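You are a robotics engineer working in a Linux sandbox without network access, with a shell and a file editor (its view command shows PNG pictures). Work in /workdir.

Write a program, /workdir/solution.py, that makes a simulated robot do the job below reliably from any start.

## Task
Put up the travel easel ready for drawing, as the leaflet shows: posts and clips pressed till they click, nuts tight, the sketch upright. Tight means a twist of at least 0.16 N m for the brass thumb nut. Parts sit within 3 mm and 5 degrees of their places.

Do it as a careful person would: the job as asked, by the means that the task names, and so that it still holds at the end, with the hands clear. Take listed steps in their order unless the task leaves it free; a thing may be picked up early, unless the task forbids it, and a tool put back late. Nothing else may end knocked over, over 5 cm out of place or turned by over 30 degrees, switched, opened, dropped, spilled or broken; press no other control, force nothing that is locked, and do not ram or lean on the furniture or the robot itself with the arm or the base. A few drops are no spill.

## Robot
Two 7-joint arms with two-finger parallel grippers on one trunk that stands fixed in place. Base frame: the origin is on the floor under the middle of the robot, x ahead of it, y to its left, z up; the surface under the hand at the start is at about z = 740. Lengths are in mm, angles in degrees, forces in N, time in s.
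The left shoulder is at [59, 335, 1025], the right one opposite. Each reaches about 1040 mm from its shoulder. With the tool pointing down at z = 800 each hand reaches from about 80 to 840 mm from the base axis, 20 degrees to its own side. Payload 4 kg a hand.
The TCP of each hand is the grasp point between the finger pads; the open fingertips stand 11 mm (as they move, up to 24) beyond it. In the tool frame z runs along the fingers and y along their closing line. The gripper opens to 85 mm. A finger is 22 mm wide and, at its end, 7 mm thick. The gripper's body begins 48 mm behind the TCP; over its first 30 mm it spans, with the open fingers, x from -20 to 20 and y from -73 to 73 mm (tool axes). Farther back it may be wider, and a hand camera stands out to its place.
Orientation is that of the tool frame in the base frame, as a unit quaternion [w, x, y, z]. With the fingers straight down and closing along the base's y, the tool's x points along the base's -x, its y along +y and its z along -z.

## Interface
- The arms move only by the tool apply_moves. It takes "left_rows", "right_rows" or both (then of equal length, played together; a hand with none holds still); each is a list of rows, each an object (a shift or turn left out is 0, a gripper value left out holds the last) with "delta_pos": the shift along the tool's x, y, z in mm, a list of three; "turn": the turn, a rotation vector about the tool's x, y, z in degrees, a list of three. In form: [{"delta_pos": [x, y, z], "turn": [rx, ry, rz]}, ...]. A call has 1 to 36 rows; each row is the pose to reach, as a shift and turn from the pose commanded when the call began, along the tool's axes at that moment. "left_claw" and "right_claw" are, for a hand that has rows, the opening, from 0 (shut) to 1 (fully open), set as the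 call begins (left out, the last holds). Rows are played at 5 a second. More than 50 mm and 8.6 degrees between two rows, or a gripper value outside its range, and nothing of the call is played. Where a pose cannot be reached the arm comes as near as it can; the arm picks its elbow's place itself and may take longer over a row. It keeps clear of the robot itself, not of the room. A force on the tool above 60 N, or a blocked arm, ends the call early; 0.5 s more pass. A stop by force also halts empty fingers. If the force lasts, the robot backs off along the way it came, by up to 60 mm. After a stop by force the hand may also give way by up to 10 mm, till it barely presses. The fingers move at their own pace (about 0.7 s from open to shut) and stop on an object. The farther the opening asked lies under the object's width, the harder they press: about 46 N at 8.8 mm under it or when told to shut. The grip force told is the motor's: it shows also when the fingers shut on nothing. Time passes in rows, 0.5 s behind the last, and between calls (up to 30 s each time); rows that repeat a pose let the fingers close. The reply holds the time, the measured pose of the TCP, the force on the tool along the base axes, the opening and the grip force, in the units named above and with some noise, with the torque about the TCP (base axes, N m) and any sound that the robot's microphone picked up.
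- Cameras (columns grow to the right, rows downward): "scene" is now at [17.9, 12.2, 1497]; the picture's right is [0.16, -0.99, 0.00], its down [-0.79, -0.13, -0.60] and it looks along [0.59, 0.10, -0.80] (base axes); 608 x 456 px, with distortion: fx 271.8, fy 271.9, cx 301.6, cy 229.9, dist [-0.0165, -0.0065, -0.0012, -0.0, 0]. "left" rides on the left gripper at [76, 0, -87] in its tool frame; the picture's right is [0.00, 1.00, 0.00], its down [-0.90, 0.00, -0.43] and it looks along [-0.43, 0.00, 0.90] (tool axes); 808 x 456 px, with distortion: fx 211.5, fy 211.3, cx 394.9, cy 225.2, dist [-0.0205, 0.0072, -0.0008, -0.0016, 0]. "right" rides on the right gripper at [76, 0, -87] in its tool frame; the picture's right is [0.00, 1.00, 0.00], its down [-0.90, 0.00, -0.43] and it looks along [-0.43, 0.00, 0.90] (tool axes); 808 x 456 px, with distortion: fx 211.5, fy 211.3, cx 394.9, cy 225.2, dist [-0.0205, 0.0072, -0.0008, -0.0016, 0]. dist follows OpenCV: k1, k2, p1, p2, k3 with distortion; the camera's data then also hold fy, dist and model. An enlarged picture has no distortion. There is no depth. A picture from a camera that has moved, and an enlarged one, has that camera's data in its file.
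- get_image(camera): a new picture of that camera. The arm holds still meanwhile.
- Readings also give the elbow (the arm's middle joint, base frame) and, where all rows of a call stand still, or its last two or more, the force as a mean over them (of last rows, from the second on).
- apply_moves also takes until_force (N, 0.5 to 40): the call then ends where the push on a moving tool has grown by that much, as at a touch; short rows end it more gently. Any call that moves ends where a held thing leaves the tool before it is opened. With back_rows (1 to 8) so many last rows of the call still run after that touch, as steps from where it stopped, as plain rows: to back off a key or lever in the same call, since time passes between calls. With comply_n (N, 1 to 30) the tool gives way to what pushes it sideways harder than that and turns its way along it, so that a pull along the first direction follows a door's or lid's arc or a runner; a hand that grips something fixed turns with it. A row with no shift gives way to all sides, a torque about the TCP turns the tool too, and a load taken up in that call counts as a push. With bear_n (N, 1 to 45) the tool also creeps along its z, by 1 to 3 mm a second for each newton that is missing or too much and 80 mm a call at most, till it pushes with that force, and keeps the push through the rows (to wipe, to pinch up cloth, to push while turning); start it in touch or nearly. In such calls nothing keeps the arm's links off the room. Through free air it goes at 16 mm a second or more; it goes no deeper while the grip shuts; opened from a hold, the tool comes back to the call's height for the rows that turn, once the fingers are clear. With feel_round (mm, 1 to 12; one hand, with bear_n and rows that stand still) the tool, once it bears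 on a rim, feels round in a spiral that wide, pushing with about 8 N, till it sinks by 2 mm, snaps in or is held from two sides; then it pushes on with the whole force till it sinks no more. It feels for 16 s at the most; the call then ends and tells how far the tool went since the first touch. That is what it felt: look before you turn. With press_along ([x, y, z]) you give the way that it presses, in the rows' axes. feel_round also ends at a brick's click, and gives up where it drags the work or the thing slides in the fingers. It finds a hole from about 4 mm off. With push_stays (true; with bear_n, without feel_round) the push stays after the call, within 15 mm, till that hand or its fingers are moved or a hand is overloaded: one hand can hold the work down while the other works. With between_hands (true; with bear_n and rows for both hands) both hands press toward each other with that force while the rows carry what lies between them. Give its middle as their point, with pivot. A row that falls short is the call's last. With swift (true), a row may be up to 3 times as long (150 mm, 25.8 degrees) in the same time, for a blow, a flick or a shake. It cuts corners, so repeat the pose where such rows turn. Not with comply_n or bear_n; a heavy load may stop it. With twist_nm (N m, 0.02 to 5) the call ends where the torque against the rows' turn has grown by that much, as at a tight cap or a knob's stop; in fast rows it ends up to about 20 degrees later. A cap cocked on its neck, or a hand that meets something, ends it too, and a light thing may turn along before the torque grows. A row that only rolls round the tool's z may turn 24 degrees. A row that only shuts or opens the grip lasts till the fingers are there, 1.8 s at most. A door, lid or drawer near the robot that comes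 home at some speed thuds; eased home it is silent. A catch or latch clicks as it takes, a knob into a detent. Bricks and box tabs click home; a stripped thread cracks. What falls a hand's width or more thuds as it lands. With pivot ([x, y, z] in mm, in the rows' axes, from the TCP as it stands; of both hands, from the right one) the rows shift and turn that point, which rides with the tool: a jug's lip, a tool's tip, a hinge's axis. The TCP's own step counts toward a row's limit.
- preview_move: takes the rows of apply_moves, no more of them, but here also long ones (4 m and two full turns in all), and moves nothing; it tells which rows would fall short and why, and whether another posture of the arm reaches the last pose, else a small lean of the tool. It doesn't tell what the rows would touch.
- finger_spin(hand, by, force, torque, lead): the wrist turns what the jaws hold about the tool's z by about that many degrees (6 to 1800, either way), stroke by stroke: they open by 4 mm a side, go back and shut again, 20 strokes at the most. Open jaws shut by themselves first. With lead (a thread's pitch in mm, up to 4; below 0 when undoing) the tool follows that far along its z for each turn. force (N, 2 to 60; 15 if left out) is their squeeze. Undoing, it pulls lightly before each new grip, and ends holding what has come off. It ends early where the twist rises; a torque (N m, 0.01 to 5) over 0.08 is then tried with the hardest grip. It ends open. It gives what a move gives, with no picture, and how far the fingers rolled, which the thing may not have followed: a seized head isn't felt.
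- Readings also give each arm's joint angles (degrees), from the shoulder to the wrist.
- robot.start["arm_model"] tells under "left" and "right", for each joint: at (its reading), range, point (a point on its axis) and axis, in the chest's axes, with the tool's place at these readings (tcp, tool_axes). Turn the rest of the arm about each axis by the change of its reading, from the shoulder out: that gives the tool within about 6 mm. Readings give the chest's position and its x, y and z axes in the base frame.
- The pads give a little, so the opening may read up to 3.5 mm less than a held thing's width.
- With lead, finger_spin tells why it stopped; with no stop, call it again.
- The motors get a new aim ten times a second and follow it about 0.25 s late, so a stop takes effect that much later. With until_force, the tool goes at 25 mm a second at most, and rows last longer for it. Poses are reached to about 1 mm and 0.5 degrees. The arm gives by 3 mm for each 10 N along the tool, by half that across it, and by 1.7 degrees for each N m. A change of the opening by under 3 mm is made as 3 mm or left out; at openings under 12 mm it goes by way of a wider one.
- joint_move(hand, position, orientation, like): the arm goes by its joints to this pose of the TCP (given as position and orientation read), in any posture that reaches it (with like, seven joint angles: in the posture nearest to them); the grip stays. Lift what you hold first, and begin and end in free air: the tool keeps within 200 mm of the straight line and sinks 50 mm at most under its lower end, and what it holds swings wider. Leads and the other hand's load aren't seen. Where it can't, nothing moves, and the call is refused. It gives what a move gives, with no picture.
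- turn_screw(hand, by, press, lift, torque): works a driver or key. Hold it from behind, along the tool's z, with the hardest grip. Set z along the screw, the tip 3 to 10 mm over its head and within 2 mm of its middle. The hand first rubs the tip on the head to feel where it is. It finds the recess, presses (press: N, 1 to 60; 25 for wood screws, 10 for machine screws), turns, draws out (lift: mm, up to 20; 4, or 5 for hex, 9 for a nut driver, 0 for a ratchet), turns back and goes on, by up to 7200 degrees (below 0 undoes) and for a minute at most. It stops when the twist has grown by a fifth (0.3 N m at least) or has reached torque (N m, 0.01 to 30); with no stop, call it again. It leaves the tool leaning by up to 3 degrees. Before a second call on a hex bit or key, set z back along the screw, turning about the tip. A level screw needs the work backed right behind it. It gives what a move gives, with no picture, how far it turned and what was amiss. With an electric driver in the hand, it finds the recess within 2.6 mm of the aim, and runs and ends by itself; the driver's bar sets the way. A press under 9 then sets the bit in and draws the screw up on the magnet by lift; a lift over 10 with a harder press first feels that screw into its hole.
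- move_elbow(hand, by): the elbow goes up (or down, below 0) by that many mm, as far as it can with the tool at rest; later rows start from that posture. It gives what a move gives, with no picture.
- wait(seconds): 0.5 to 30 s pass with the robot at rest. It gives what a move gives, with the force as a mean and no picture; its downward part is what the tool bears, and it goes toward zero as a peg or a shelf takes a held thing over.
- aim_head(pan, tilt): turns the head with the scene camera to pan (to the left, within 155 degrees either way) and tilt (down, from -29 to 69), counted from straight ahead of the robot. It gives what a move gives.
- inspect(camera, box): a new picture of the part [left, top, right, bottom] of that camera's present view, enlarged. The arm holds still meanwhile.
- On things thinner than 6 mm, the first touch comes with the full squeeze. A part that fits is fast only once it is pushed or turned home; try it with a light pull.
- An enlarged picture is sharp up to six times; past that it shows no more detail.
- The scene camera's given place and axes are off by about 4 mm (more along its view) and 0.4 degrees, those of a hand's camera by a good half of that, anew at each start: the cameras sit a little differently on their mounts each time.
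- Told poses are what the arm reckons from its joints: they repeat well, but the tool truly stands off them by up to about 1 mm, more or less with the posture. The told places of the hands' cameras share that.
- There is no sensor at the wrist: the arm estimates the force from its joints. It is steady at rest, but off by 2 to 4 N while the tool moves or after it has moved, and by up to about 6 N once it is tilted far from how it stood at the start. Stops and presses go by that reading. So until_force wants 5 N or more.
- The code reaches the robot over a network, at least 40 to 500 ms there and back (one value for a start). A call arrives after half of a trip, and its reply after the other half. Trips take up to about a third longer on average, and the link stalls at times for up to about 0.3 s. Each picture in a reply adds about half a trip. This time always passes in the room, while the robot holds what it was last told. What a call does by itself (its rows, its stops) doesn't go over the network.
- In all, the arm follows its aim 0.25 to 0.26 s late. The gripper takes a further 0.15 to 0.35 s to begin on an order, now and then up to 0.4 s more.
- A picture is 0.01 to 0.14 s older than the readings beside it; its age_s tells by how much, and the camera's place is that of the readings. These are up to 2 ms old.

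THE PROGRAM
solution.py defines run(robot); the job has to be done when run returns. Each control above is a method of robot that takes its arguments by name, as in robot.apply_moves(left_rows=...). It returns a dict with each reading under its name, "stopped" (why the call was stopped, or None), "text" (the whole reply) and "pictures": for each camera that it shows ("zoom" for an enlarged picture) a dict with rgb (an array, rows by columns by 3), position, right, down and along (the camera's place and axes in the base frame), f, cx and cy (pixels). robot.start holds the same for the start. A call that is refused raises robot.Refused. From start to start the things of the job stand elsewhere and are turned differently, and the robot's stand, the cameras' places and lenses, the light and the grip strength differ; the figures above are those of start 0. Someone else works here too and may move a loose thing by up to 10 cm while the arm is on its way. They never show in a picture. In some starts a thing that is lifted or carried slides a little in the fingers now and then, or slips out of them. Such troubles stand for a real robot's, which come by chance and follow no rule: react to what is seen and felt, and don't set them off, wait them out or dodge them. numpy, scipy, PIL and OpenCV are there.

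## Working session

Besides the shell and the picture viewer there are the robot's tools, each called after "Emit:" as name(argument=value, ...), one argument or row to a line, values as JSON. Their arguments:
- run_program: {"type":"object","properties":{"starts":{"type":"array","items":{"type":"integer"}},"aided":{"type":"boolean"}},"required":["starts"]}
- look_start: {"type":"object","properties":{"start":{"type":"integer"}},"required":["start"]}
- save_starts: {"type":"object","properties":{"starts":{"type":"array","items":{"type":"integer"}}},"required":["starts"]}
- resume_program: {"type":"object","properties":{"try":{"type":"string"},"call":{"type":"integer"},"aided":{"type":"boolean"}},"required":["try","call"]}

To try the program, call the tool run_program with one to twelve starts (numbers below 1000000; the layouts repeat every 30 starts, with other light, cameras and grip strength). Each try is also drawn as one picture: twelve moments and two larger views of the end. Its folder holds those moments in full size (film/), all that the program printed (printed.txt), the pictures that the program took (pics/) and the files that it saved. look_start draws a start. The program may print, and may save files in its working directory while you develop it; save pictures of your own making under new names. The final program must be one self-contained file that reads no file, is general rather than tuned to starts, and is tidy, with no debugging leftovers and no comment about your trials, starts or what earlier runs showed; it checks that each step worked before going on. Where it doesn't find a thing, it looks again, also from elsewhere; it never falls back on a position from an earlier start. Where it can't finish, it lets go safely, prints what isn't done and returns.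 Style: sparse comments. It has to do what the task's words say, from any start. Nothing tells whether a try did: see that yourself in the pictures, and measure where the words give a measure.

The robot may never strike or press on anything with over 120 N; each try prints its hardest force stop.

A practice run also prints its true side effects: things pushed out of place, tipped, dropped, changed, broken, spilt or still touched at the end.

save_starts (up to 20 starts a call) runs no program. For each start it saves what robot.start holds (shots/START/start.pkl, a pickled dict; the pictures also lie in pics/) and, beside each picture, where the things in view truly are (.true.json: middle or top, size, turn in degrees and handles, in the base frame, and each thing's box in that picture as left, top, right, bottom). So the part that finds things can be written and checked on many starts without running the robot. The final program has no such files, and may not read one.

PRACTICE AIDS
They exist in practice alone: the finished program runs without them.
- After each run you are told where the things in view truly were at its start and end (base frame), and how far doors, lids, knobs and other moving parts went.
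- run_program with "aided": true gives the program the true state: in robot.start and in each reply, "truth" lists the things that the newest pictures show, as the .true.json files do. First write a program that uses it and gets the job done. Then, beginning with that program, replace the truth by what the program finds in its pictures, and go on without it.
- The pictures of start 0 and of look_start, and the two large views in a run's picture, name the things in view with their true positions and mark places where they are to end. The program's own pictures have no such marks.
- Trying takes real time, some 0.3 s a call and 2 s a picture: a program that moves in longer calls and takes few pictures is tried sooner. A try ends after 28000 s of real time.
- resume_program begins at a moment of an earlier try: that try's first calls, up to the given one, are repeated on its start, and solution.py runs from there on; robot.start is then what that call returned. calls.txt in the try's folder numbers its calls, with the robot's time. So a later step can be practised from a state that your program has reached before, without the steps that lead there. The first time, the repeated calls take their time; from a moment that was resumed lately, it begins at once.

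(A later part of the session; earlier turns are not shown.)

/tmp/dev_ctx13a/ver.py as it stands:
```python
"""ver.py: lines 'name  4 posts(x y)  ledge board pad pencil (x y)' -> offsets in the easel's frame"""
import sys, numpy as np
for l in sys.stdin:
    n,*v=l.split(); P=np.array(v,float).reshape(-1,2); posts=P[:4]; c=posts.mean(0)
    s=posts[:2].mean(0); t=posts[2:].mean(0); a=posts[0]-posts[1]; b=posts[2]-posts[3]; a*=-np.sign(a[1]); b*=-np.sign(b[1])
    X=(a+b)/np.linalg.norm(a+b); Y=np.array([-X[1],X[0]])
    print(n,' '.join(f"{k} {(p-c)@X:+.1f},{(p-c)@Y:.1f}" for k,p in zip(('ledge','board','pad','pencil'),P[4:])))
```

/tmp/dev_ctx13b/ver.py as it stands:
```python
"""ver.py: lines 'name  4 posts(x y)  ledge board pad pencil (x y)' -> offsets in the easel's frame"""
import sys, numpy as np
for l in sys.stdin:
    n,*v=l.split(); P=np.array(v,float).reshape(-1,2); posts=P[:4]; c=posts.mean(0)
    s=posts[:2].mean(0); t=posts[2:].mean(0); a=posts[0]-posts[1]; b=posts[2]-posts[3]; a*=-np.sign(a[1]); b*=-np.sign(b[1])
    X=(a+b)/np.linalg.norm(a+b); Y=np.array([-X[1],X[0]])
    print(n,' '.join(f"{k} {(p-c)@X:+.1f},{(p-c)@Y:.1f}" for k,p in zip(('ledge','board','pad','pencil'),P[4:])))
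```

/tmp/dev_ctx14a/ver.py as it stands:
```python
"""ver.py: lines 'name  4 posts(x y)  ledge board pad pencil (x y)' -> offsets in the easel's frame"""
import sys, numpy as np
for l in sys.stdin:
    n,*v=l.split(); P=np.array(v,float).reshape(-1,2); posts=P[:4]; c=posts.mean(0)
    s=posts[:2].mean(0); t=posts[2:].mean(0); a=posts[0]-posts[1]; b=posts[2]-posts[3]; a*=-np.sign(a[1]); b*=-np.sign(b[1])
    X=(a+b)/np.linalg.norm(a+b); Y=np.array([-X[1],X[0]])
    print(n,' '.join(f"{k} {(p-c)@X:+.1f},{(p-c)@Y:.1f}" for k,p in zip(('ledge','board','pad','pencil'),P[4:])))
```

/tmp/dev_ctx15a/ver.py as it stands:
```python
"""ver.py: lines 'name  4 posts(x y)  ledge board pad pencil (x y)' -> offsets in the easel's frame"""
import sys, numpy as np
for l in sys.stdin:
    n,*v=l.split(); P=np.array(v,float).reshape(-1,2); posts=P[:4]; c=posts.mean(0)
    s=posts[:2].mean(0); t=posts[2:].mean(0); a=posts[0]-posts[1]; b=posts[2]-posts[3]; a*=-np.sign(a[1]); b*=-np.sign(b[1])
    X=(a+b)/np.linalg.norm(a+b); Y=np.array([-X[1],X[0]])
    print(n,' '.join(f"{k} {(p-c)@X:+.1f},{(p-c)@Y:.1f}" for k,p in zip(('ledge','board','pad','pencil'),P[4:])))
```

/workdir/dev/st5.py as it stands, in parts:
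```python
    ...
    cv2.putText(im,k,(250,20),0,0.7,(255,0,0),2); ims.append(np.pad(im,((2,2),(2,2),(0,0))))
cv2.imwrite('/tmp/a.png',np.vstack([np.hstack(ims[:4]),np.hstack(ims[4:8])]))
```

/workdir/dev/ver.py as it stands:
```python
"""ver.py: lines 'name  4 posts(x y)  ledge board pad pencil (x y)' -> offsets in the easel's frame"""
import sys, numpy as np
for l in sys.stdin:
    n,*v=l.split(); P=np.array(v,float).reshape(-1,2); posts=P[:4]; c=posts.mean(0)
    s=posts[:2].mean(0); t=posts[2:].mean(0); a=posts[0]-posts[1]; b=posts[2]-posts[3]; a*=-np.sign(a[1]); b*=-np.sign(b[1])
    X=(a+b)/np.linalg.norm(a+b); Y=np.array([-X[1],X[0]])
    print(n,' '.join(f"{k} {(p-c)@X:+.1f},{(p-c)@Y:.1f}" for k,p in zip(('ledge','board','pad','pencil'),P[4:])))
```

Emit:
run_program(
  starts=[217,218,219,220,221,222,223,224,225,226],
)

```text
start 217: the program ran to its end; ended at 1278 s after 452 calls; force stops 0; side effects: none; picture: runs/038_start217/film.png
truly, at the start (base frame, mm): travel easel base middle [521.0, -5.0, 751.0], turned -88.0 degrees; easel cross rail middle [513.0, 221.0, 746.0], turned 7.0 degrees; sloping easel arm middle [540.0, -210.0, 762.0], turned -90.0 degrees; sloping easel arm middle [529.0, -253.0, 762.0], turned -88.0 degrees; easel ledge middle [543.0, 293.0, 752.0], turned -1.0 degrees; notched plywood board middle [504.0, 461.0, 824.0], turned -22.0 degrees; spiral drawing pad middle [482.0, 411.0, 820.0], turned -22.0 degrees; green drafting pencil middle [346.0, -18.0, 756.0], turned -100.0 degrees; blue gum eraser middle [381.0, -246.0, 753.0], turned 134.0 degrees; sealed sepia bottle middle [707.0, -420.0, 776.0], turned 12.0 degrees; short easel post middle [785.0, -237.0, 750.0], turned 175.0 degrees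; short easel post middle [654.0, -108.0, 750.0], turned -143.0 degrees; tall easel post middle [505.0, -337.0, 804.0], turned 1.0 degrees; tall easel post middle [553.0, -336.0, 804.0], turned -89.0 degrees; brass thumb nut middle [391.0, -404.0, 746.0], turned -95.0 degrees; brass thumb nut middle [557.0, -434.0, 746.0], turned 54.0 degrees
truly, at the end (base frame, mm): travel easel base middle [517.0, -6.0, 751.0], turned -87.0 degrees; easel cross rail middle [584.0, 33.0, 798.0], turned 93.0 degrees; sloping easel arm middle [514.0, -85.0, 845.0], turned -88.0 degrees; sloping easel arm middle [504.0, 145.0, 845.0], turned -88.0 degrees; easel ledge middle [441.0, 27.0, 820.0], turned -87.0 degrees; notched plywood board middle [537.0, 31.0, 850.0], turned -87.0 degrees; spiral drawing pad middle [528.0, 32.0, 859.0], turned -87.0 degrees; green drafting pencil middle [426.0, 26.0, 824.0], turned -87.0 degrees; blue gum eraser middle [509.0, -148.0, 763.0], turned 3.0 degrees; sealed sepia bottle middle [458.0, -149.0, 784.0], turned -1.0 degrees; short easel post middle [453.0, -88.0, 774.0], turned -87.0 degrees; short easel post middle [443.0, 142.0, 774.0], turned -87.0 degrees; tall easel post middle [579.0, 148.0, 806.0], turned -87.0 degrees; tall easel post middle [589.0, -82.0, 806.0], turned -87.0 degrees; brass thumb nut middle [443.0, -88.0, 832.0], turned 18.0 degrees; brass thumb nut middle [432.0, 142.0, 832.0], turned 169.0 degrees
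The easel is ready.

start 218: the program ran to its end; ended at 1280 s after 533 calls; force stops 0; side effects: none; picture: runs/038_start218/film.png
truly, at the start (base frame, mm): travel easel base middle [464.0, 109.0, 751.0], turned -90.0 degrees; easel cross rail middle [498.0, 318.0, 746.0], turned 2.0 degrees; sloping easel arm middle [500.0, -103.0, 762.0], turned -96.0 degrees; sloping easel arm middle [478.0, -152.0, 762.0], turned -90.0 degrees; easel ledge middle [426.0, 380.0, 752.0], turned 0.0 degrees; notched plywood board middle [512.0, 541.0, 824.0], turned -11.0 degrees; spiral drawing pad middle [501.0, 488.0, 820.0], turned -11.0 degrees; green drafting pencil middle [319.0, 4.0, 756.0], turned -89.0 degrees; blue gum eraser middle [308.0, -231.0, 753.0], turned 112.0 degrees; sealed sepia bottle middle [526.0, -268.0, 776.0], turned -69.0 degrees; short easel post middle [627.0, -341.0, 750.0], turned 88.0 degrees; short easel post middle [602.0, -41.0, 750.0], turned 30.0 degrees; tall easel post middle [510.0, -207.0, 804.0], turned 4.0 degrees; tall easel post middle [558.0, -204.0, 804.0], turned -86.0 degrees; brass thumb nut middle [368.0, -309.0, 746.0], turned -159.0 degrees; brass thumb nut middle [282.0, -134.0, 746.0], turned -41.0 degrees
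truly, at the end (base frame, mm): travel easel base middle [455.0, 104.0, 751.0], turned -88.0 degrees; easel cross rail middle [522.0, 142.0, 798.0], turned -88.0 degrees; sloping easel arm middle [442.0, 254.0, 845.0], turned -88.0 degrees; sloping easel arm middle [451.0, 24.0, 845.0], turned -88.0 degrees; easel ledge middle [379.0, 136.0, 820.0], turned -88.0 degrees; notched plywood board middle [475.0, 140.0, 850.0], turned -88.0 degrees; spiral drawing pad middle [466.0, 141.0, 859.0], turned -88.0 degrees; green drafting pencil middle [364.0, 136.0, 824.0], turned -88.0 degrees; blue gum eraser middle [446.0, -38.0, 763.0], turned 2.0 degrees; sealed sepia bottle middle [395.0, -40.0, 784.0], turned 17.0 degrees; short easel post middle [381.0, 252.0, 774.0], turned -88.0 degrees; short easel post middle [390.0, 22.0, 774.0], turned -88.0 degrees; tall easel post middle [517.0, 257.0, 806.0], turned -88.0 degrees; tall easel post middle [526.0, 27.0, 806.0], turned -88.0 degrees; brass thumb nut middle [371.0, 251.0, 832.0], turned -166.0 degrees; brass thumb nut middle [380.0, 22.0, 832.0], turned -36.0 degrees
the ledge: the ledge slipped out
the left clip: the clip did not come between the fingers
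The easel is ready.

start 219: the program ran to its end; ended at 1206 s after 480 calls; force stops 0; side effects: none; picture: runs/038_start219/film.png
truly, at the start (base frame, mm): travel easel base middle [564.0, -39.0, 751.0], turned -80.0 degrees; easel cross rail middle [520.0, 175.0, 746.0], turned 0.0 degrees; sloping easel arm middle [528.0, -250.0, 762.0], turned -90.0 degrees; sloping easel arm middle [477.0, -483.0, 762.0], turned -110.0 degrees; easel ledge middle [610.0, 235.0, 752.0], turned 1.0 degrees; notched plywood board middle [470.0, 402.0, 824.0], turned 5.0 degrees; spiral drawing pad middle [474.0, 348.0, 820.0], turned 5.0 degrees; green drafting pencil middle [361.0, -12.0, 756.0], turned -125.0 degrees; blue gum eraser middle [332.0, -436.0, 753.0], turned -91.0 degrees; sealed sepia bottle middle [331.0, -312.0, 776.0], turned -106.0 degrees; short easel post middle [418.0, -288.0, 750.0], turned 116.0 degrees; short easel post middle [647.0, -310.0, 750.0], turned 173.0 degrees; tall easel post middle [506.0, -365.0, 804.0], turned 0.0 degrees; tall easel post middle [554.0, -365.0, 804.0], turned -90.0 degrees; brass thumb nut middle [302.0, -117.0, 746.0], turned -142.0 degrees; brass thumb nut middle [377.0, -247.0, 746.0], turned -105.0 degrees
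truly, at the end (base frame, mm): travel easel base middle [559.0, -40.0, 751.0], turned -80.0 degrees; easel cross rail middle [620.0, 7.0, 798.0], turned 100.0 degrees; sloping easel arm middle [526.0, 107.0, 845.0], turned -80.0 degrees; sloping easel arm middle [566.0, -119.0, 845.0], turned -80.0 degrees; easel ledge middle [479.0, -18.0, 820.0], turned -80.0 degrees; notched plywood board middle [574.0, 0.0, 850.0], turned -80.0 degrees; spiral drawing pad middle [565.0, -2.0, 859.0], turned -80.0 degrees; green drafting pencil middle [464.0, -21.0, 824.0], turned -80.0 degrees; blue gum eraser middle [570.0, -182.0, 763.0], turned -170.0 degrees; sealed sepia bottle middle [520.0, -191.0, 784.0], turned -67.0 degrees; short easel post middle [466.0, 97.0, 774.0], turned -79.0 degrees; short easel post middle [506.0, -130.0, 774.0], turned -80.0 degrees; tall easel post middle [600.0, 120.0, 806.0], turned -80.0 degrees; tall easel post middle [640.0, -106.0, 806.0], turned -80.0 degrees; brass thumb nut middle [496.0, -132.0, 832.0], turned -145.0 degrees; brass thumb nut middle [456.0, 95.0, 832.0], turned -98.0 degrees
the ledge: the ledge slipped out
the eraser: the eraser slipped out
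The easel is ready.

start 220: the program ran to its end; ended at 1360 s after 510 calls; force stops 0; side effects: none; picture: runs/038_start220/film.png
truly, at the start (base frame, mm): travel easel base middle [575.0, 58.0, 751.0], turned -98.0 degrees; easel cross rail middle [520.0, 275.0, 746.0], turned 0.0 degrees; sloping easel arm middle [472.0, -155.0, 762.0], turned -83.0 degrees; sloping easel arm middle [528.0, -202.0, 762.0], turned -90.0 degrees; easel ledge middle [566.0, 334.0, 752.0], turned 0.0 degrees; notched plywood board middle [467.0, 495.0, 824.0], turned 11.0 degrees; spiral drawing pad middle [476.0, 442.0, 820.0], turned 11.0 degrees; green drafting pencil middle [374.0, 155.0, 756.0], turned -79.0 degrees; blue gum eraser middle [713.0, -340.0, 753.0], turned 79.0 degrees; sealed sepia bottle middle [335.0, -218.0, 776.0], turned 140.0 degrees; short easel post middle [595.0, -331.0, 750.0], turned -150.0 degrees; short easel post middle [393.0, -268.0, 750.0], turned 12.0 degrees; tall easel post middle [517.0, -256.0, 804.0], turned -1.0 degrees; tall easel post middle [565.0, -257.0, 804.0], turned -91.0 degrees; brass thumb nut middle [698.0, -174.0, 746.0], turned -13.0 degrees; brass thumb nut middle [328.0, -330.0, 746.0], turned -77.0 degrees
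truly, at the end (base frame, mm): travel easel base middle [571.0, 59.0, 751.0], turned -97.0 degrees; easel cross rail middle [643.0, 86.0, 798.0], turned 83.0 degrees; sloping easel arm middle [582.0, 210.0, 845.0], turned -97.0 degrees; sloping easel arm middle [554.0, -18.0, 845.0], turned -97.0 degrees; easel ledge middle [501.0, 104.0, 820.0], turned -97.0 degrees; notched plywood board middle [596.0, 91.0, 850.0], turned -97.0 degrees; spiral drawing pad middle [587.0, 93.0, 859.0], turned -97.0 degrees; green drafting pencil middle [486.0, 105.0, 824.0], turned -97.0 degrees; blue gum eraser middle [539.0, -79.0, 763.0], turned 173.0 degrees; sealed sepia bottle middle [488.0, -73.0, 784.0], turned 131.0 degrees; short easel post middle [522.0, 217.0, 774.0], turned -97.0 degrees; short easel post middle [494.0, -11.0, 774.0], turned -97.0 degrees; tall easel post middle [657.0, 201.0, 806.0], turned -97.0 degrees; tall easel post middle [629.0, -27.0, 806.0], turned -97.0 degrees; brass thumb nut middle [511.0, 219.0, 832.0], turned -18.0 degrees; brass thumb nut middle [484.0, -9.0, 832.0], turned -20.0 degrees
the left arm: the arm slipped out
The easel is ready.

start 221: the program ran to its end; ended at 1218 s after 468 calls; force stops 0; side effects: none; picture: runs/038_start221/film.png
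truly, at the start (base frame, mm): travel easel base middle [552.0, 45.0, 751.0], turned -89.0 degrees; easel cross rail middle [480.0, 272.0, 746.0], turned 2.0 degrees; sloping easel arm middle [373.0, 113.0, 762.0], turned 3.0 degrees; sloping easel arm middle [559.0, -181.0, 762.0], turned -94.0 degrees; easel ledge middle [515.0, 338.0, 752.0], turned 2.0 degrees; notched plywood board middle [483.0, 505.0, 824.0], turned 28.0 degrees; spiral drawing pad middle [507.0, 456.0, 820.0], turned 28.0 degrees; green drafting pencil middle [425.0, 29.0, 756.0], turned -89.0 degrees; blue gum eraser middle [541.0, -378.0, 753.0], turned 105.0 degrees; sealed sepia bottle middle [701.0, -55.0, 776.0], turned -91.0 degrees; short easel post middle [823.0, -130.0, 750.0], turned -70.0 degrees; short easel post middle [780.0, -182.0, 750.0], turned -73.0 degrees; tall easel post middle [534.0, -275.0, 804.0], turned -5.0 degrees; tall easel post middle [582.0, -279.0, 804.0], turned -95.0 degrees; brass thumb nut middle [634.0, -345.0, 746.0], turned -154.0 degrees; brass thumb nut middle [693.0, 117.0, 746.0], turned 56.0 degrees
truly, at the end (base frame, mm): travel easel base middle [548.0, 46.0, 751.0], turned -89.0 degrees; easel cross rail middle [616.0, 83.0, 798.0], turned -89.0 degrees; sloping easel arm middle [538.0, 197.0, 845.0], turned -89.0 degrees; sloping easel arm middle [543.0, -33.0, 845.0], turned -89.0 degrees; easel ledge middle [472.0, 80.0, 820.0], turned -89.0 degrees; notched plywood board middle [568.0, 82.0, 850.0], turned -89.0 degrees; spiral drawing pad middle [559.0, 83.0, 859.0], turned -89.0 degrees; green drafting pencil middle [457.0, 80.0, 824.0], turned -89.0 degrees; blue gum eraser middle [536.0, -96.0, 763.0], turned -179.0 degrees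; sealed sepia bottle middle [485.0, -97.0, 784.0], turned -81.0 degrees; short easel post middle [481.0, -34.0, 774.0], turned -89.0 degrees; short easel post middle [477.0, 196.0, 774.0], turned -89.0 degrees; tall easel post middle [613.0, 198.0, 806.0], turned -89.0 degrees; tall easel post middle [617.0, -32.0, 806.0], turned -89.0 degrees; brass thumb nut middle [466.0, 195.0, 832.0], turned 34.0 degrees; brass thumb nut middle [471.0, -34.0, 832.0], turned -54.0 degrees
The easel is ready.

start 222: the program ran to its end; ended at 1386 s after 501 calls; force stops 0; side effects: none; picture: runs/038_start222/film.png
truly, at the start (base frame, mm): travel easel base middle [558.0, 123.0, 751.0], turned -89.0 degrees; easel cross rail middle [533.0, 340.0, 746.0], turned 7.0 degrees; sloping easel arm middle [585.0, -97.0, 762.0], turned -87.0 degrees; sloping easel arm middle [577.0, -142.0, 762.0], turned -87.0 degrees; easel ledge middle [616.0, 415.0, 752.0], turned 1.0 degrees; notched plywood board middle [675.0, 561.0, 824.0], turned -15.0 degrees; spiral drawing pad middle [660.0, 509.0, 820.0], turned -15.0 degrees; green drafting pencil middle [427.0, 136.0, 756.0], turned -91.0 degrees; blue gum eraser middle [366.0, -84.0, 753.0], turned 31.0 degrees; sealed sepia bottle middle [492.0, -299.0, 776.0], turned -162.0 degrees; short easel post middle [574.0, -340.0, 750.0], turned -159.0 degrees; short easel post middle [707.0, 67.0, 750.0], turned 51.0 degrees; tall easel post middle [580.0, -212.0, 804.0], turned -4.0 degrees; tall easel post middle [628.0, -215.0, 804.0], turned -94.0 degrees; brass thumb nut middle [401.0, -220.0, 746.0], turned 28.0 degrees; brass thumb nut middle [424.0, -117.0, 746.0], turned -71.0 degrees
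truly, at the end (base frame, mm): travel easel base middle [551.0, 126.0, 751.0], turned -89.0 degrees; easel cross rail middle [619.0, 162.0, 798.0], turned 91.0 degrees; sloping easel arm middle [542.0, 277.0, 845.0], turned -89.0 degrees; sloping easel arm middle [545.0, 47.0, 845.0], turned -89.0 degrees; easel ledge middle [475.0, 160.0, 820.0], turned -89.0 degrees; notched plywood board middle [571.0, 162.0, 850.0], turned -89.0 degrees; spiral drawing pad middle [562.0, 162.0, 859.0], turned -89.0 degrees; green drafting pencil middle [460.0, 161.0, 824.0], turned -89.0 degrees; blue gum eraser middle [537.0, -16.0, 763.0], turned 1.0 degrees; sealed sepia bottle middle [487.0, -16.0, 784.0], turned -62.0 degrees; short easel post middle [481.0, 276.0, 774.0], turned -89.0 degrees; short easel post middle [484.0, 46.0, 774.0], turned -89.0 degrees; tall easel post middle [617.0, 278.0, 806.0], turned -90.0 degrees; tall easel post middle [620.0, 48.0, 806.0], turned -89.0 degrees; brass thumb nut middle [474.0, 46.0, 832.0], turned 3.0 degrees; brass thumb nut middle [470.0, 275.0, 832.0], turned 3.0 degrees
the rail: the rail did not come between the fingers
The easel is ready.

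start 223: the program ran to its end; ended at 1310 s after 456 calls; force stops 0; side effects: none; picture: runs/038_start223/film.png
truly, at the start (base frame, mm): travel easel base middle [504.0, -3.0, 751.0], turned -98.0 degrees; easel cross rail middle [510.0, 224.0, 746.0], turned 7.0 degrees; sloping easel arm middle [270.0, -74.0, 762.0], turned -180.0 degrees; sloping easel arm middle [478.0, -252.0, 762.0], turned -90.0 degrees; easel ledge middle [463.0, 312.0, 752.0], turned 1.0 degrees; notched plywood board middle [412.0, 455.0, 824.0], turned -5.0 degrees; spiral drawing pad middle [407.0, 401.0, 820.0], turned -5.0 degrees; green drafting pencil middle [338.0, 60.0, 756.0], turned -87.0 degrees; blue gum eraser middle [293.0, -328.0, 753.0], turned -148.0 degrees; sealed sepia bottle middle [676.0, -402.0, 776.0], turned -153.0 degrees; short easel post middle [635.0, -238.0, 750.0], turned 44.0 degrees; short easel post middle [406.0, -420.0, 750.0], turned 112.0 degrees; tall easel post middle [458.0, -306.0, 804.0], turned 2.0 degrees; tall easel post middle [506.0, -305.0, 804.0], turned -88.0 degrees; brass thumb nut middle [326.0, -146.0, 746.0], turned 128.0 degrees; brass thumb nut middle [295.0, -243.0, 746.0], turned 111.0 degrees
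truly, at the end (base frame, mm): travel easel base middle [500.0, -3.0, 751.0], turned -97.0 degrees; easel cross rail middle [572.0, 24.0, 798.0], turned -97.0 degrees; sloping easel arm middle [510.0, 148.0, 845.0], turned -97.0 degrees; sloping easel arm middle [484.0, -81.0, 845.0], turned -97.0 degrees; easel ledge middle [430.0, 41.0, 820.0], turned -97.0 degrees; notched plywood board middle [525.0, 30.0, 850.0], turned -97.0 degrees; spiral drawing pad middle [516.0, 32.0, 859.0], turned -97.0 degrees; green drafting pencil middle [415.0, 43.0, 824.0], turned -97.0 degrees; blue gum eraser middle [469.0, -142.0, 763.0], turned 173.0 degrees; sealed sepia bottle middle [418.0, -136.0, 784.0], turned 153.0 degrees; short easel post middle [450.0, 154.0, 774.0], turned -96.0 degrees; short easel post middle [423.0, -74.0, 774.0], turned -96.0 degrees; tall easel post middle [585.0, 139.0, 806.0], turned -96.0 degrees; tall easel post middle [559.0, -89.0, 806.0], turned -97.0 degrees; brass thumb nut middle [439.0, 156.0, 832.0], turned 52.0 degrees; brass thumb nut middle [413.0, -73.0, 832.0], turned 118.0 degrees
The easel is ready.

start 224: the program ran to its end; ended at 1275 s after 447 calls; force stops 0; side effects: none; picture: runs/038_start224/film.png
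truly, at the start (base frame, mm): travel easel base middle [469.0, 147.0, 751.0], turned -89.0 degrees; easel cross rail middle [417.0, 361.0, 746.0], turned -173.0 degrees; sloping easel arm middle [265.0, -50.0, 762.0], turned 178.0 degrees; sloping easel arm middle [429.0, -105.0, 762.0], turned -90.0 degrees; easel ledge middle [497.0, 448.0, 752.0], turned -2.0 degrees; notched plywood board middle [547.0, 578.0, 824.0], turned 8.0 degrees; spiral drawing pad middle [553.0, 524.0, 820.0], turned 8.0 degrees; green drafting pencil middle [321.0, 187.0, 756.0], turned -103.0 degrees; blue gum eraser middle [615.0, 65.0, 753.0], turned 23.0 degrees; sealed sepia bottle middle [374.0, -324.0, 776.0], turned 117.0 degrees; short easel post middle [302.0, -249.0, 750.0], turned 14.0 degrees; short easel post middle [619.0, 141.0, 750.0], turned -95.0 degrees; tall easel post middle [479.0, -171.0, 804.0], turned -13.0 degrees; tall easel post middle [526.0, -182.0, 804.0], turned -103.0 degrees; brass thumb nut middle [431.0, -352.0, 746.0], turned -135.0 degrees; brass thumb nut middle [449.0, -61.0, 746.0], turned 66.0 degrees
truly, at the end (base frame, mm): travel easel base middle [463.0, 148.0, 751.0], turned -89.0 degrees; easel cross rail middle [530.0, 186.0, 798.0], turned 91.0 degrees; sloping easel arm middle [452.0, 299.0, 845.0], turned -89.0 degrees; sloping easel arm middle [458.0, 69.0, 845.0], turned -89.0 degrees; easel ledge middle [387.0, 183.0, 820.0], turned -89.0 degrees; notched plywood board middle [483.0, 184.0, 850.0], turned -89.0 degrees; spiral drawing pad middle [474.0, 186.0, 859.0], turned -89.0 degrees; green drafting pencil middle [372.0, 183.0, 824.0], turned -89.0 degrees; blue gum eraser middle [451.0, 7.0, 763.0], turned 1.0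 degrees; sealed sepia bottle middle [400.0, 6.0, 784.0], turned 110.0 degrees; short easel post middle [397.0, 68.0, 774.0], turned -89.0 degrees; short easel post middle [391.0, 298.0, 774.0], turned -89.0 degrees; tall easel post middle [527.0, 301.0, 806.0], turned -89.0 degrees; tall easel post middle [533.0, 71.0, 806.0], turned -89.0 degrees; brass thumb nut middle [387.0, 68.0, 832.0], turned -146.0 degrees; brass thumb nut middle [381.0, 298.0, 832.0], turned 133.0 degrees
The easel is ready.

start 225: the program ran to its end; ended at 1377 s after 505 calls; force stops 0; side effects: none; picture: runs/038_start225/film.png
truly, at the start (base frame, mm): travel easel base middle [420.0, 159.0, 751.0], turned -90.0 degrees; easel cross rail middle [451.0, 396.0, 746.0], turned 6.0 degrees; sloping easel arm middle [547.0, 75.0, 762.0], turned -1.0 degrees; sloping easel arm middle [255.0, -55.0, 762.0], turned -32.0 degrees; easel ledge middle [331.0, 467.0, 752.0], turned -179.0 degrees; notched plywood board middle [456.0, 613.0, 824.0], turned 11.0 degrees; spiral drawing pad middle [465.0, 560.0, 820.0], turned 11.0 degrees; green drafting pencil middle [252.0, 209.0, 756.0], turned -67.0 degrees; blue gum eraser middle [352.0, -59.0, 753.0], turned 26.0 degrees; sealed sepia bottle middle [660.0, -222.0, 776.0], turned 53.0 degrees; short easel post middle [415.0, -87.0, 750.0], turned 109.0 degrees; short easel post middle [572.0, -251.0, 750.0], turned -155.0 degrees; tall easel post middle [390.0, -185.0, 804.0], turned -3.0 degrees; tall easel post middle [438.0, -188.0, 804.0], turned -93.0 degrees; brass thumb nut middle [238.0, 72.0, 746.0], turned -13.0 degrees; brass thumb nut middle [536.0, -77.0, 746.0], turned 158.0 degrees
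truly, at the end (base frame, mm): travel easel base middle [415.0, 160.0, 751.0], turned -89.0 degrees; easel cross rail middle [483.0, 196.0, 798.0], turned -89.0 degrees; sloping easel arm middle [409.0, 81.0, 845.0], turned -89.0 degrees; sloping easel arm middle [406.0, 310.0, 845.0], turned -89.0 degrees; easel ledge middle [339.0, 195.0, 820.0], turned -89.0 degrees; notched plywood board middle [435.0, 197.0, 850.0], turned -89.0 degrees; spiral drawing pad middle [426.0, 197.0, 859.0], turned -89.0 degrees; green drafting pencil middle [325.0, 195.0, 824.0], turned -89.0 degrees; blue gum eraser middle [401.0, 19.0, 763.0], turned -179.0 degrees; sealed sepia bottle middle [350.0, 19.0, 784.0], turned 120.0 degrees; short easel post middle [345.0, 310.0, 774.0], turned -89.0 degrees; short easel post middle [348.0, 80.0, 774.0], turned -89.0 degrees; tall easel post middle [481.0, 311.0, 806.0], turned -89.0 degrees; tall easel post middle [484.0, 81.0, 806.0], turned -89.0 degrees; brass thumb nut middle [337.0, 80.0, 832.0], turned -69.0 degrees; brass thumb nut middle [335.0, 310.0, 832.0], turned 13.0 degrees
the board: the board slipped out
the eraser: the eraser slipped out
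The easel is ready.

start 226: the program ran to its end; ended at 1168 s after 459 calls; force stops 0; side effects: none; picture: runs/038_start226/film.png
truly, at the start (base frame, mm): travel easel base middle [610.0, 50.0, 751.0], turned -87.0 degrees; easel cross rail middle [561.0, 267.0, 746.0], turned 0.0 degrees; sloping easel arm middle [578.0, -150.0, 762.0], turned -90.0 degrees; sloping easel arm middle [534.0, -197.0, 762.0], turned -92.0 degrees; easel ledge middle [496.0, 339.0, 752.0], turned 2.0 degrees; notched plywood board middle [531.0, 504.0, 824.0], turned -22.0 degrees; spiral drawing pad middle [510.0, 455.0, 820.0], turned -22.0 degrees; green drafting pencil middle [447.0, 54.0, 756.0], turned -70.0 degrees; blue gum eraser middle [390.0, 77.0, 753.0], turned -94.0 degrees; sealed sepia bottle middle [713.0, -322.0, 776.0], turned -168.0 degrees; short easel post middle [623.0, -428.0, 750.0], turned -169.0 degrees; short easel post middle [424.0, -101.0, 750.0], turned 37.0 degrees; tall easel post middle [553.0, -253.0, 804.0], turned -3.0 degrees; tall easel post middle [601.0, -255.0, 804.0], turned -93.0 degrees; brass thumb nut middle [433.0, 211.0, 746.0], turned 23.0 degrees; brass thumb nut middle [406.0, -182.0, 746.0], turned -113.0 degrees
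truly, at the end (base frame, mm): travel easel base middle [607.0, 51.0, 751.0], turned -86.0 degrees; easel cross rail middle [673.0, 91.0, 798.0], turned 94.0 degrees; sloping easel arm middle [590.0, 201.0, 845.0], turned -86.0 degrees; sloping easel arm middle [605.0, -28.0, 845.0], turned -86.0 degrees; easel ledge middle [530.0, 81.0, 820.0], turned -86.0 degrees; notched plywood board middle [625.0, 87.0, 850.0], turned -86.0 degrees; spiral drawing pad middle [616.0, 88.0, 859.0], turned -86.0 degrees; green drafting pencil middle [515.0, 80.0, 824.0], turned -86.0 degrees; blue gum eraser middle [602.0, -91.0, 763.0], turned 4.0 degrees; sealed sepia bottle middle [551.0, -94.0, 784.0], turned 152.0 degrees; short easel post middle [544.0, -33.0, 774.0], turned -86.0 degrees; short easel post middle [529.0, 197.0, 774.0], turned -86.0 degrees; tall easel post middle [664.0, 206.0, 806.0], turned -86.0 degrees; tall easel post middle [680.0, -23.0, 806.0], turned -86.0 degrees; brass thumb nut middle [518.0, 196.0, 832.0], turned -117.0 degrees; brass thumb nut middle [534.0, -33.0, 832.0], turned -106.0 degrees
The easel is ready.
```

```bash
cd /workdir/dev; python ver.py <<'EOF'
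217 453 -88 443 142 579 148 589 -82 441 27 537 31 528 32 426 26
218 381 252 390 22 517 257 526 27 379 136 475 140 466 141 364 136
219 466 97 506 -130 600 120 640 -106 479 -18 574 0 565 -2 464 -21
220 522 217 494 -11 657 201 629 -27 501 104 596 91 587 93 486 105
221 481 -34 477 196 613 198 617 -32 472 80 568 82 559 83 457 80
222 481 276 484 46 617 278 620 48 475 160 571 162 562 162 460 161
223 450 154 423 -74 585 139 559 -89 430 41 525 30 516 32 415 43
224 397 68 391 298 527 301 533 71 387 183 483 184 474 186 372 183
225 345 310 348 80 481 311 484 81 339 195 435 197 426 197 325 195
226 544 -33 529 197 664 206 680 -23 530 81 625 87 616 88 515 80
EOF
ls ../runs/038_start217 ../runs/038_start217/film; ls ../runs/038_start217/pics | tail -5; head -c 1500 ../runs/038_start217/calls.txt; echo; grep -c . ../runs/038_start217/calls.txt; grep -i "spin" ../runs/038_start217/calls.txt | cut -c1-400; cmp ../solution.py /tmp/final_v1.py
```

```text
217 ledge -0.3,-75.1 board -0.1,21.0 pad -1.5,12.1 pencil +0.1,-90.1
218 ledge +0.6,-74.6 board +0.3,21.5 pad -1.0,12.5 pencil -0.0,-89.6
219 ledge +0.2,-75.2 board -1.0,21.5 pad -0.6,12.3 pencil +0.5,-90.5
220 ledge +0.1,-75.0 board +1.5,20.8 pad +0.6,11.7 pencil +1.0,-90.1
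221 ledge +0.7,-75.0 board +0.4,21.0 pad -0.8,12.0 pencil +0.4,-90.0
222 ledge +1.0,-75.5 board +0.3,20.5 pad +0.1,11.5 pencil -0.2,-90.5
223 ledge +0.1,-74.7 board +0.1,20.9 pad -0.9,11.7 pencil -0.1,-89.9
224 ledge -0.5,-75.0 board +1.0,21.0 pad -1.2,12.0 pencil -0.8,-90.0
225 ledge -0.5,-75.5 board -1.2,20.5 pad -1.3,11.5 pencil -0.7,-89.5
226 ledge +0.7,-74.5 board +1.1,20.7 pad -0.5,11.8 pencil +0.7,-89.5
../runs/038_start217:
calls.txt
film
film.png
pics
printed.txt
solution.py

../runs/038_start217/film:
00_0s.png
01_63s.png
02_91s.png
03_131s.png
04_168s.png
05_236s.png
06_298s.png
07_411s.png
08_615s.png
09_975s.png
10_1141s.png
11_1278s.png
489_zoom.png
496_zoom.json
496_zoom.png
501_zoom.json
501_zoom.png
1 0.5 s inspect
2 1.1 s inspect
3 1.7 s preview_move
4 6.7 s apply_moves
5 8.7 s apply_moves
6 9.1 s preview_move
7 14.1 s apply_moves
8 16.1 s apply_moves
9 17.5 s aim_head
10 17.8 s inspect
11 18.3 s inspect
12 18.8 s inspect
13 19.3 s inspect
14 19.7 s inspect
15 20.2 s inspect
16 50.7 s preview_move
17 55.8 s apply_moves
18 57.0 s apply_moves
19 57.3 s inspect
20 59.5 s preview_move
21 62.7 s apply_moves
22 63.0 s inspect
23 63.9 s preview_move
24 65.5 s apply_moves
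25 65.8 s inspect
26 66.6 s preview_move
27 70.4 s apply_moves
28 70.8 s preview_move
29 74.2 s apply_moves
30 74.5 s inspect
31 76.7 s preview_move
32 81.1 s apply_moves
33 81.5 s inspect
34 84.5 s preview_move
35 88.8 s apply_moves
36 91.2 s joint_move
37 91.5 s preview_move
38 96.6 s apply_moves
39 97.8 s apply_moves
40 100.2 s apply_moves
41 100.5 s inspect
42 103.2 s preview_move
43 108.3 s apply_moves
44 110.7 s apply_moves
45 111.0 s preview_move
46 113.8 s apply_moves
47 114.2 s inspect
48 117.3 s apply_moves
49 120.7 s apply_moves
50 122.4 s apply_moves
51 124.2 s apply_moves
52 124.6 s preview_move
53 128.8 s apply_moves
54 129.1 s inspect
55 130.7 s apply_moves
56 131.0 s inspect
57 132.6 s apply_moves
58 136.2 s apply_moves
59 138.3 s apply_moves
60 140.3 s apply_moves
61 141.7 s apply_moves
62 143.7 s apply_moves
63 144.1 s inspect
64 145.4 s preview_move
65 149.4 s apply_moves
66 149.7 s inspect
67 152.7 s apply_moves
68 156.1 s apply_moves
69 157.5 s apply_moves
70 159.3 s apply_moves
71 159.7 s
452
232 543.0 s finger_spin
233 614.7 s finger_spin
234 665.4 s finger_spin
251 757.9 s finger_spin
252 829.4 s finger_spin
253 877.6 s finger_spin
```

```bash
cd /workdir/runs; python - <<'EOF'
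import glob, json, cv2, numpy as np
ims=[]
for n in range(217,227):
    f=sorted(glob.glob(f'038_start{n}/film/11_*.png'))[0]; im=cv2.imread(f)
    hsv=cv2.cvtColor(im,cv2.COLOR_BGR2HSV); m=((hsv[...,0]>6)&(hsv[...,0]<16)&(hsv[...,1]>120)&(hsv[...,2]>170)).astype('f4')
    m=cv2.blur(m,(81,81)); y,x=np.unravel_index(m.argmax(),m.shape); h=int(im.shape[0]*0.2)
    y0=max(y-int(1.25*h),0); x0=max(x-h,0)
    c=cv2.resize(im[y0:y0+2*h,x0:x0+2*h],(380,380),interpolation=cv2.INTER_CUBIC); cv2.putText(c,str(n),(4,20),0,0.7,(0,255,255),2); ims.append(c)
print(im.shape)
ims+= [np.zeros_like(ims[0])]*2
cv2.imwrite('/tmp/a.png',np.vstack([np.hstack(ims[k:k+4]) for k in (0,4,8)]))
EOF
```

```text
(400, 640, 3)
```

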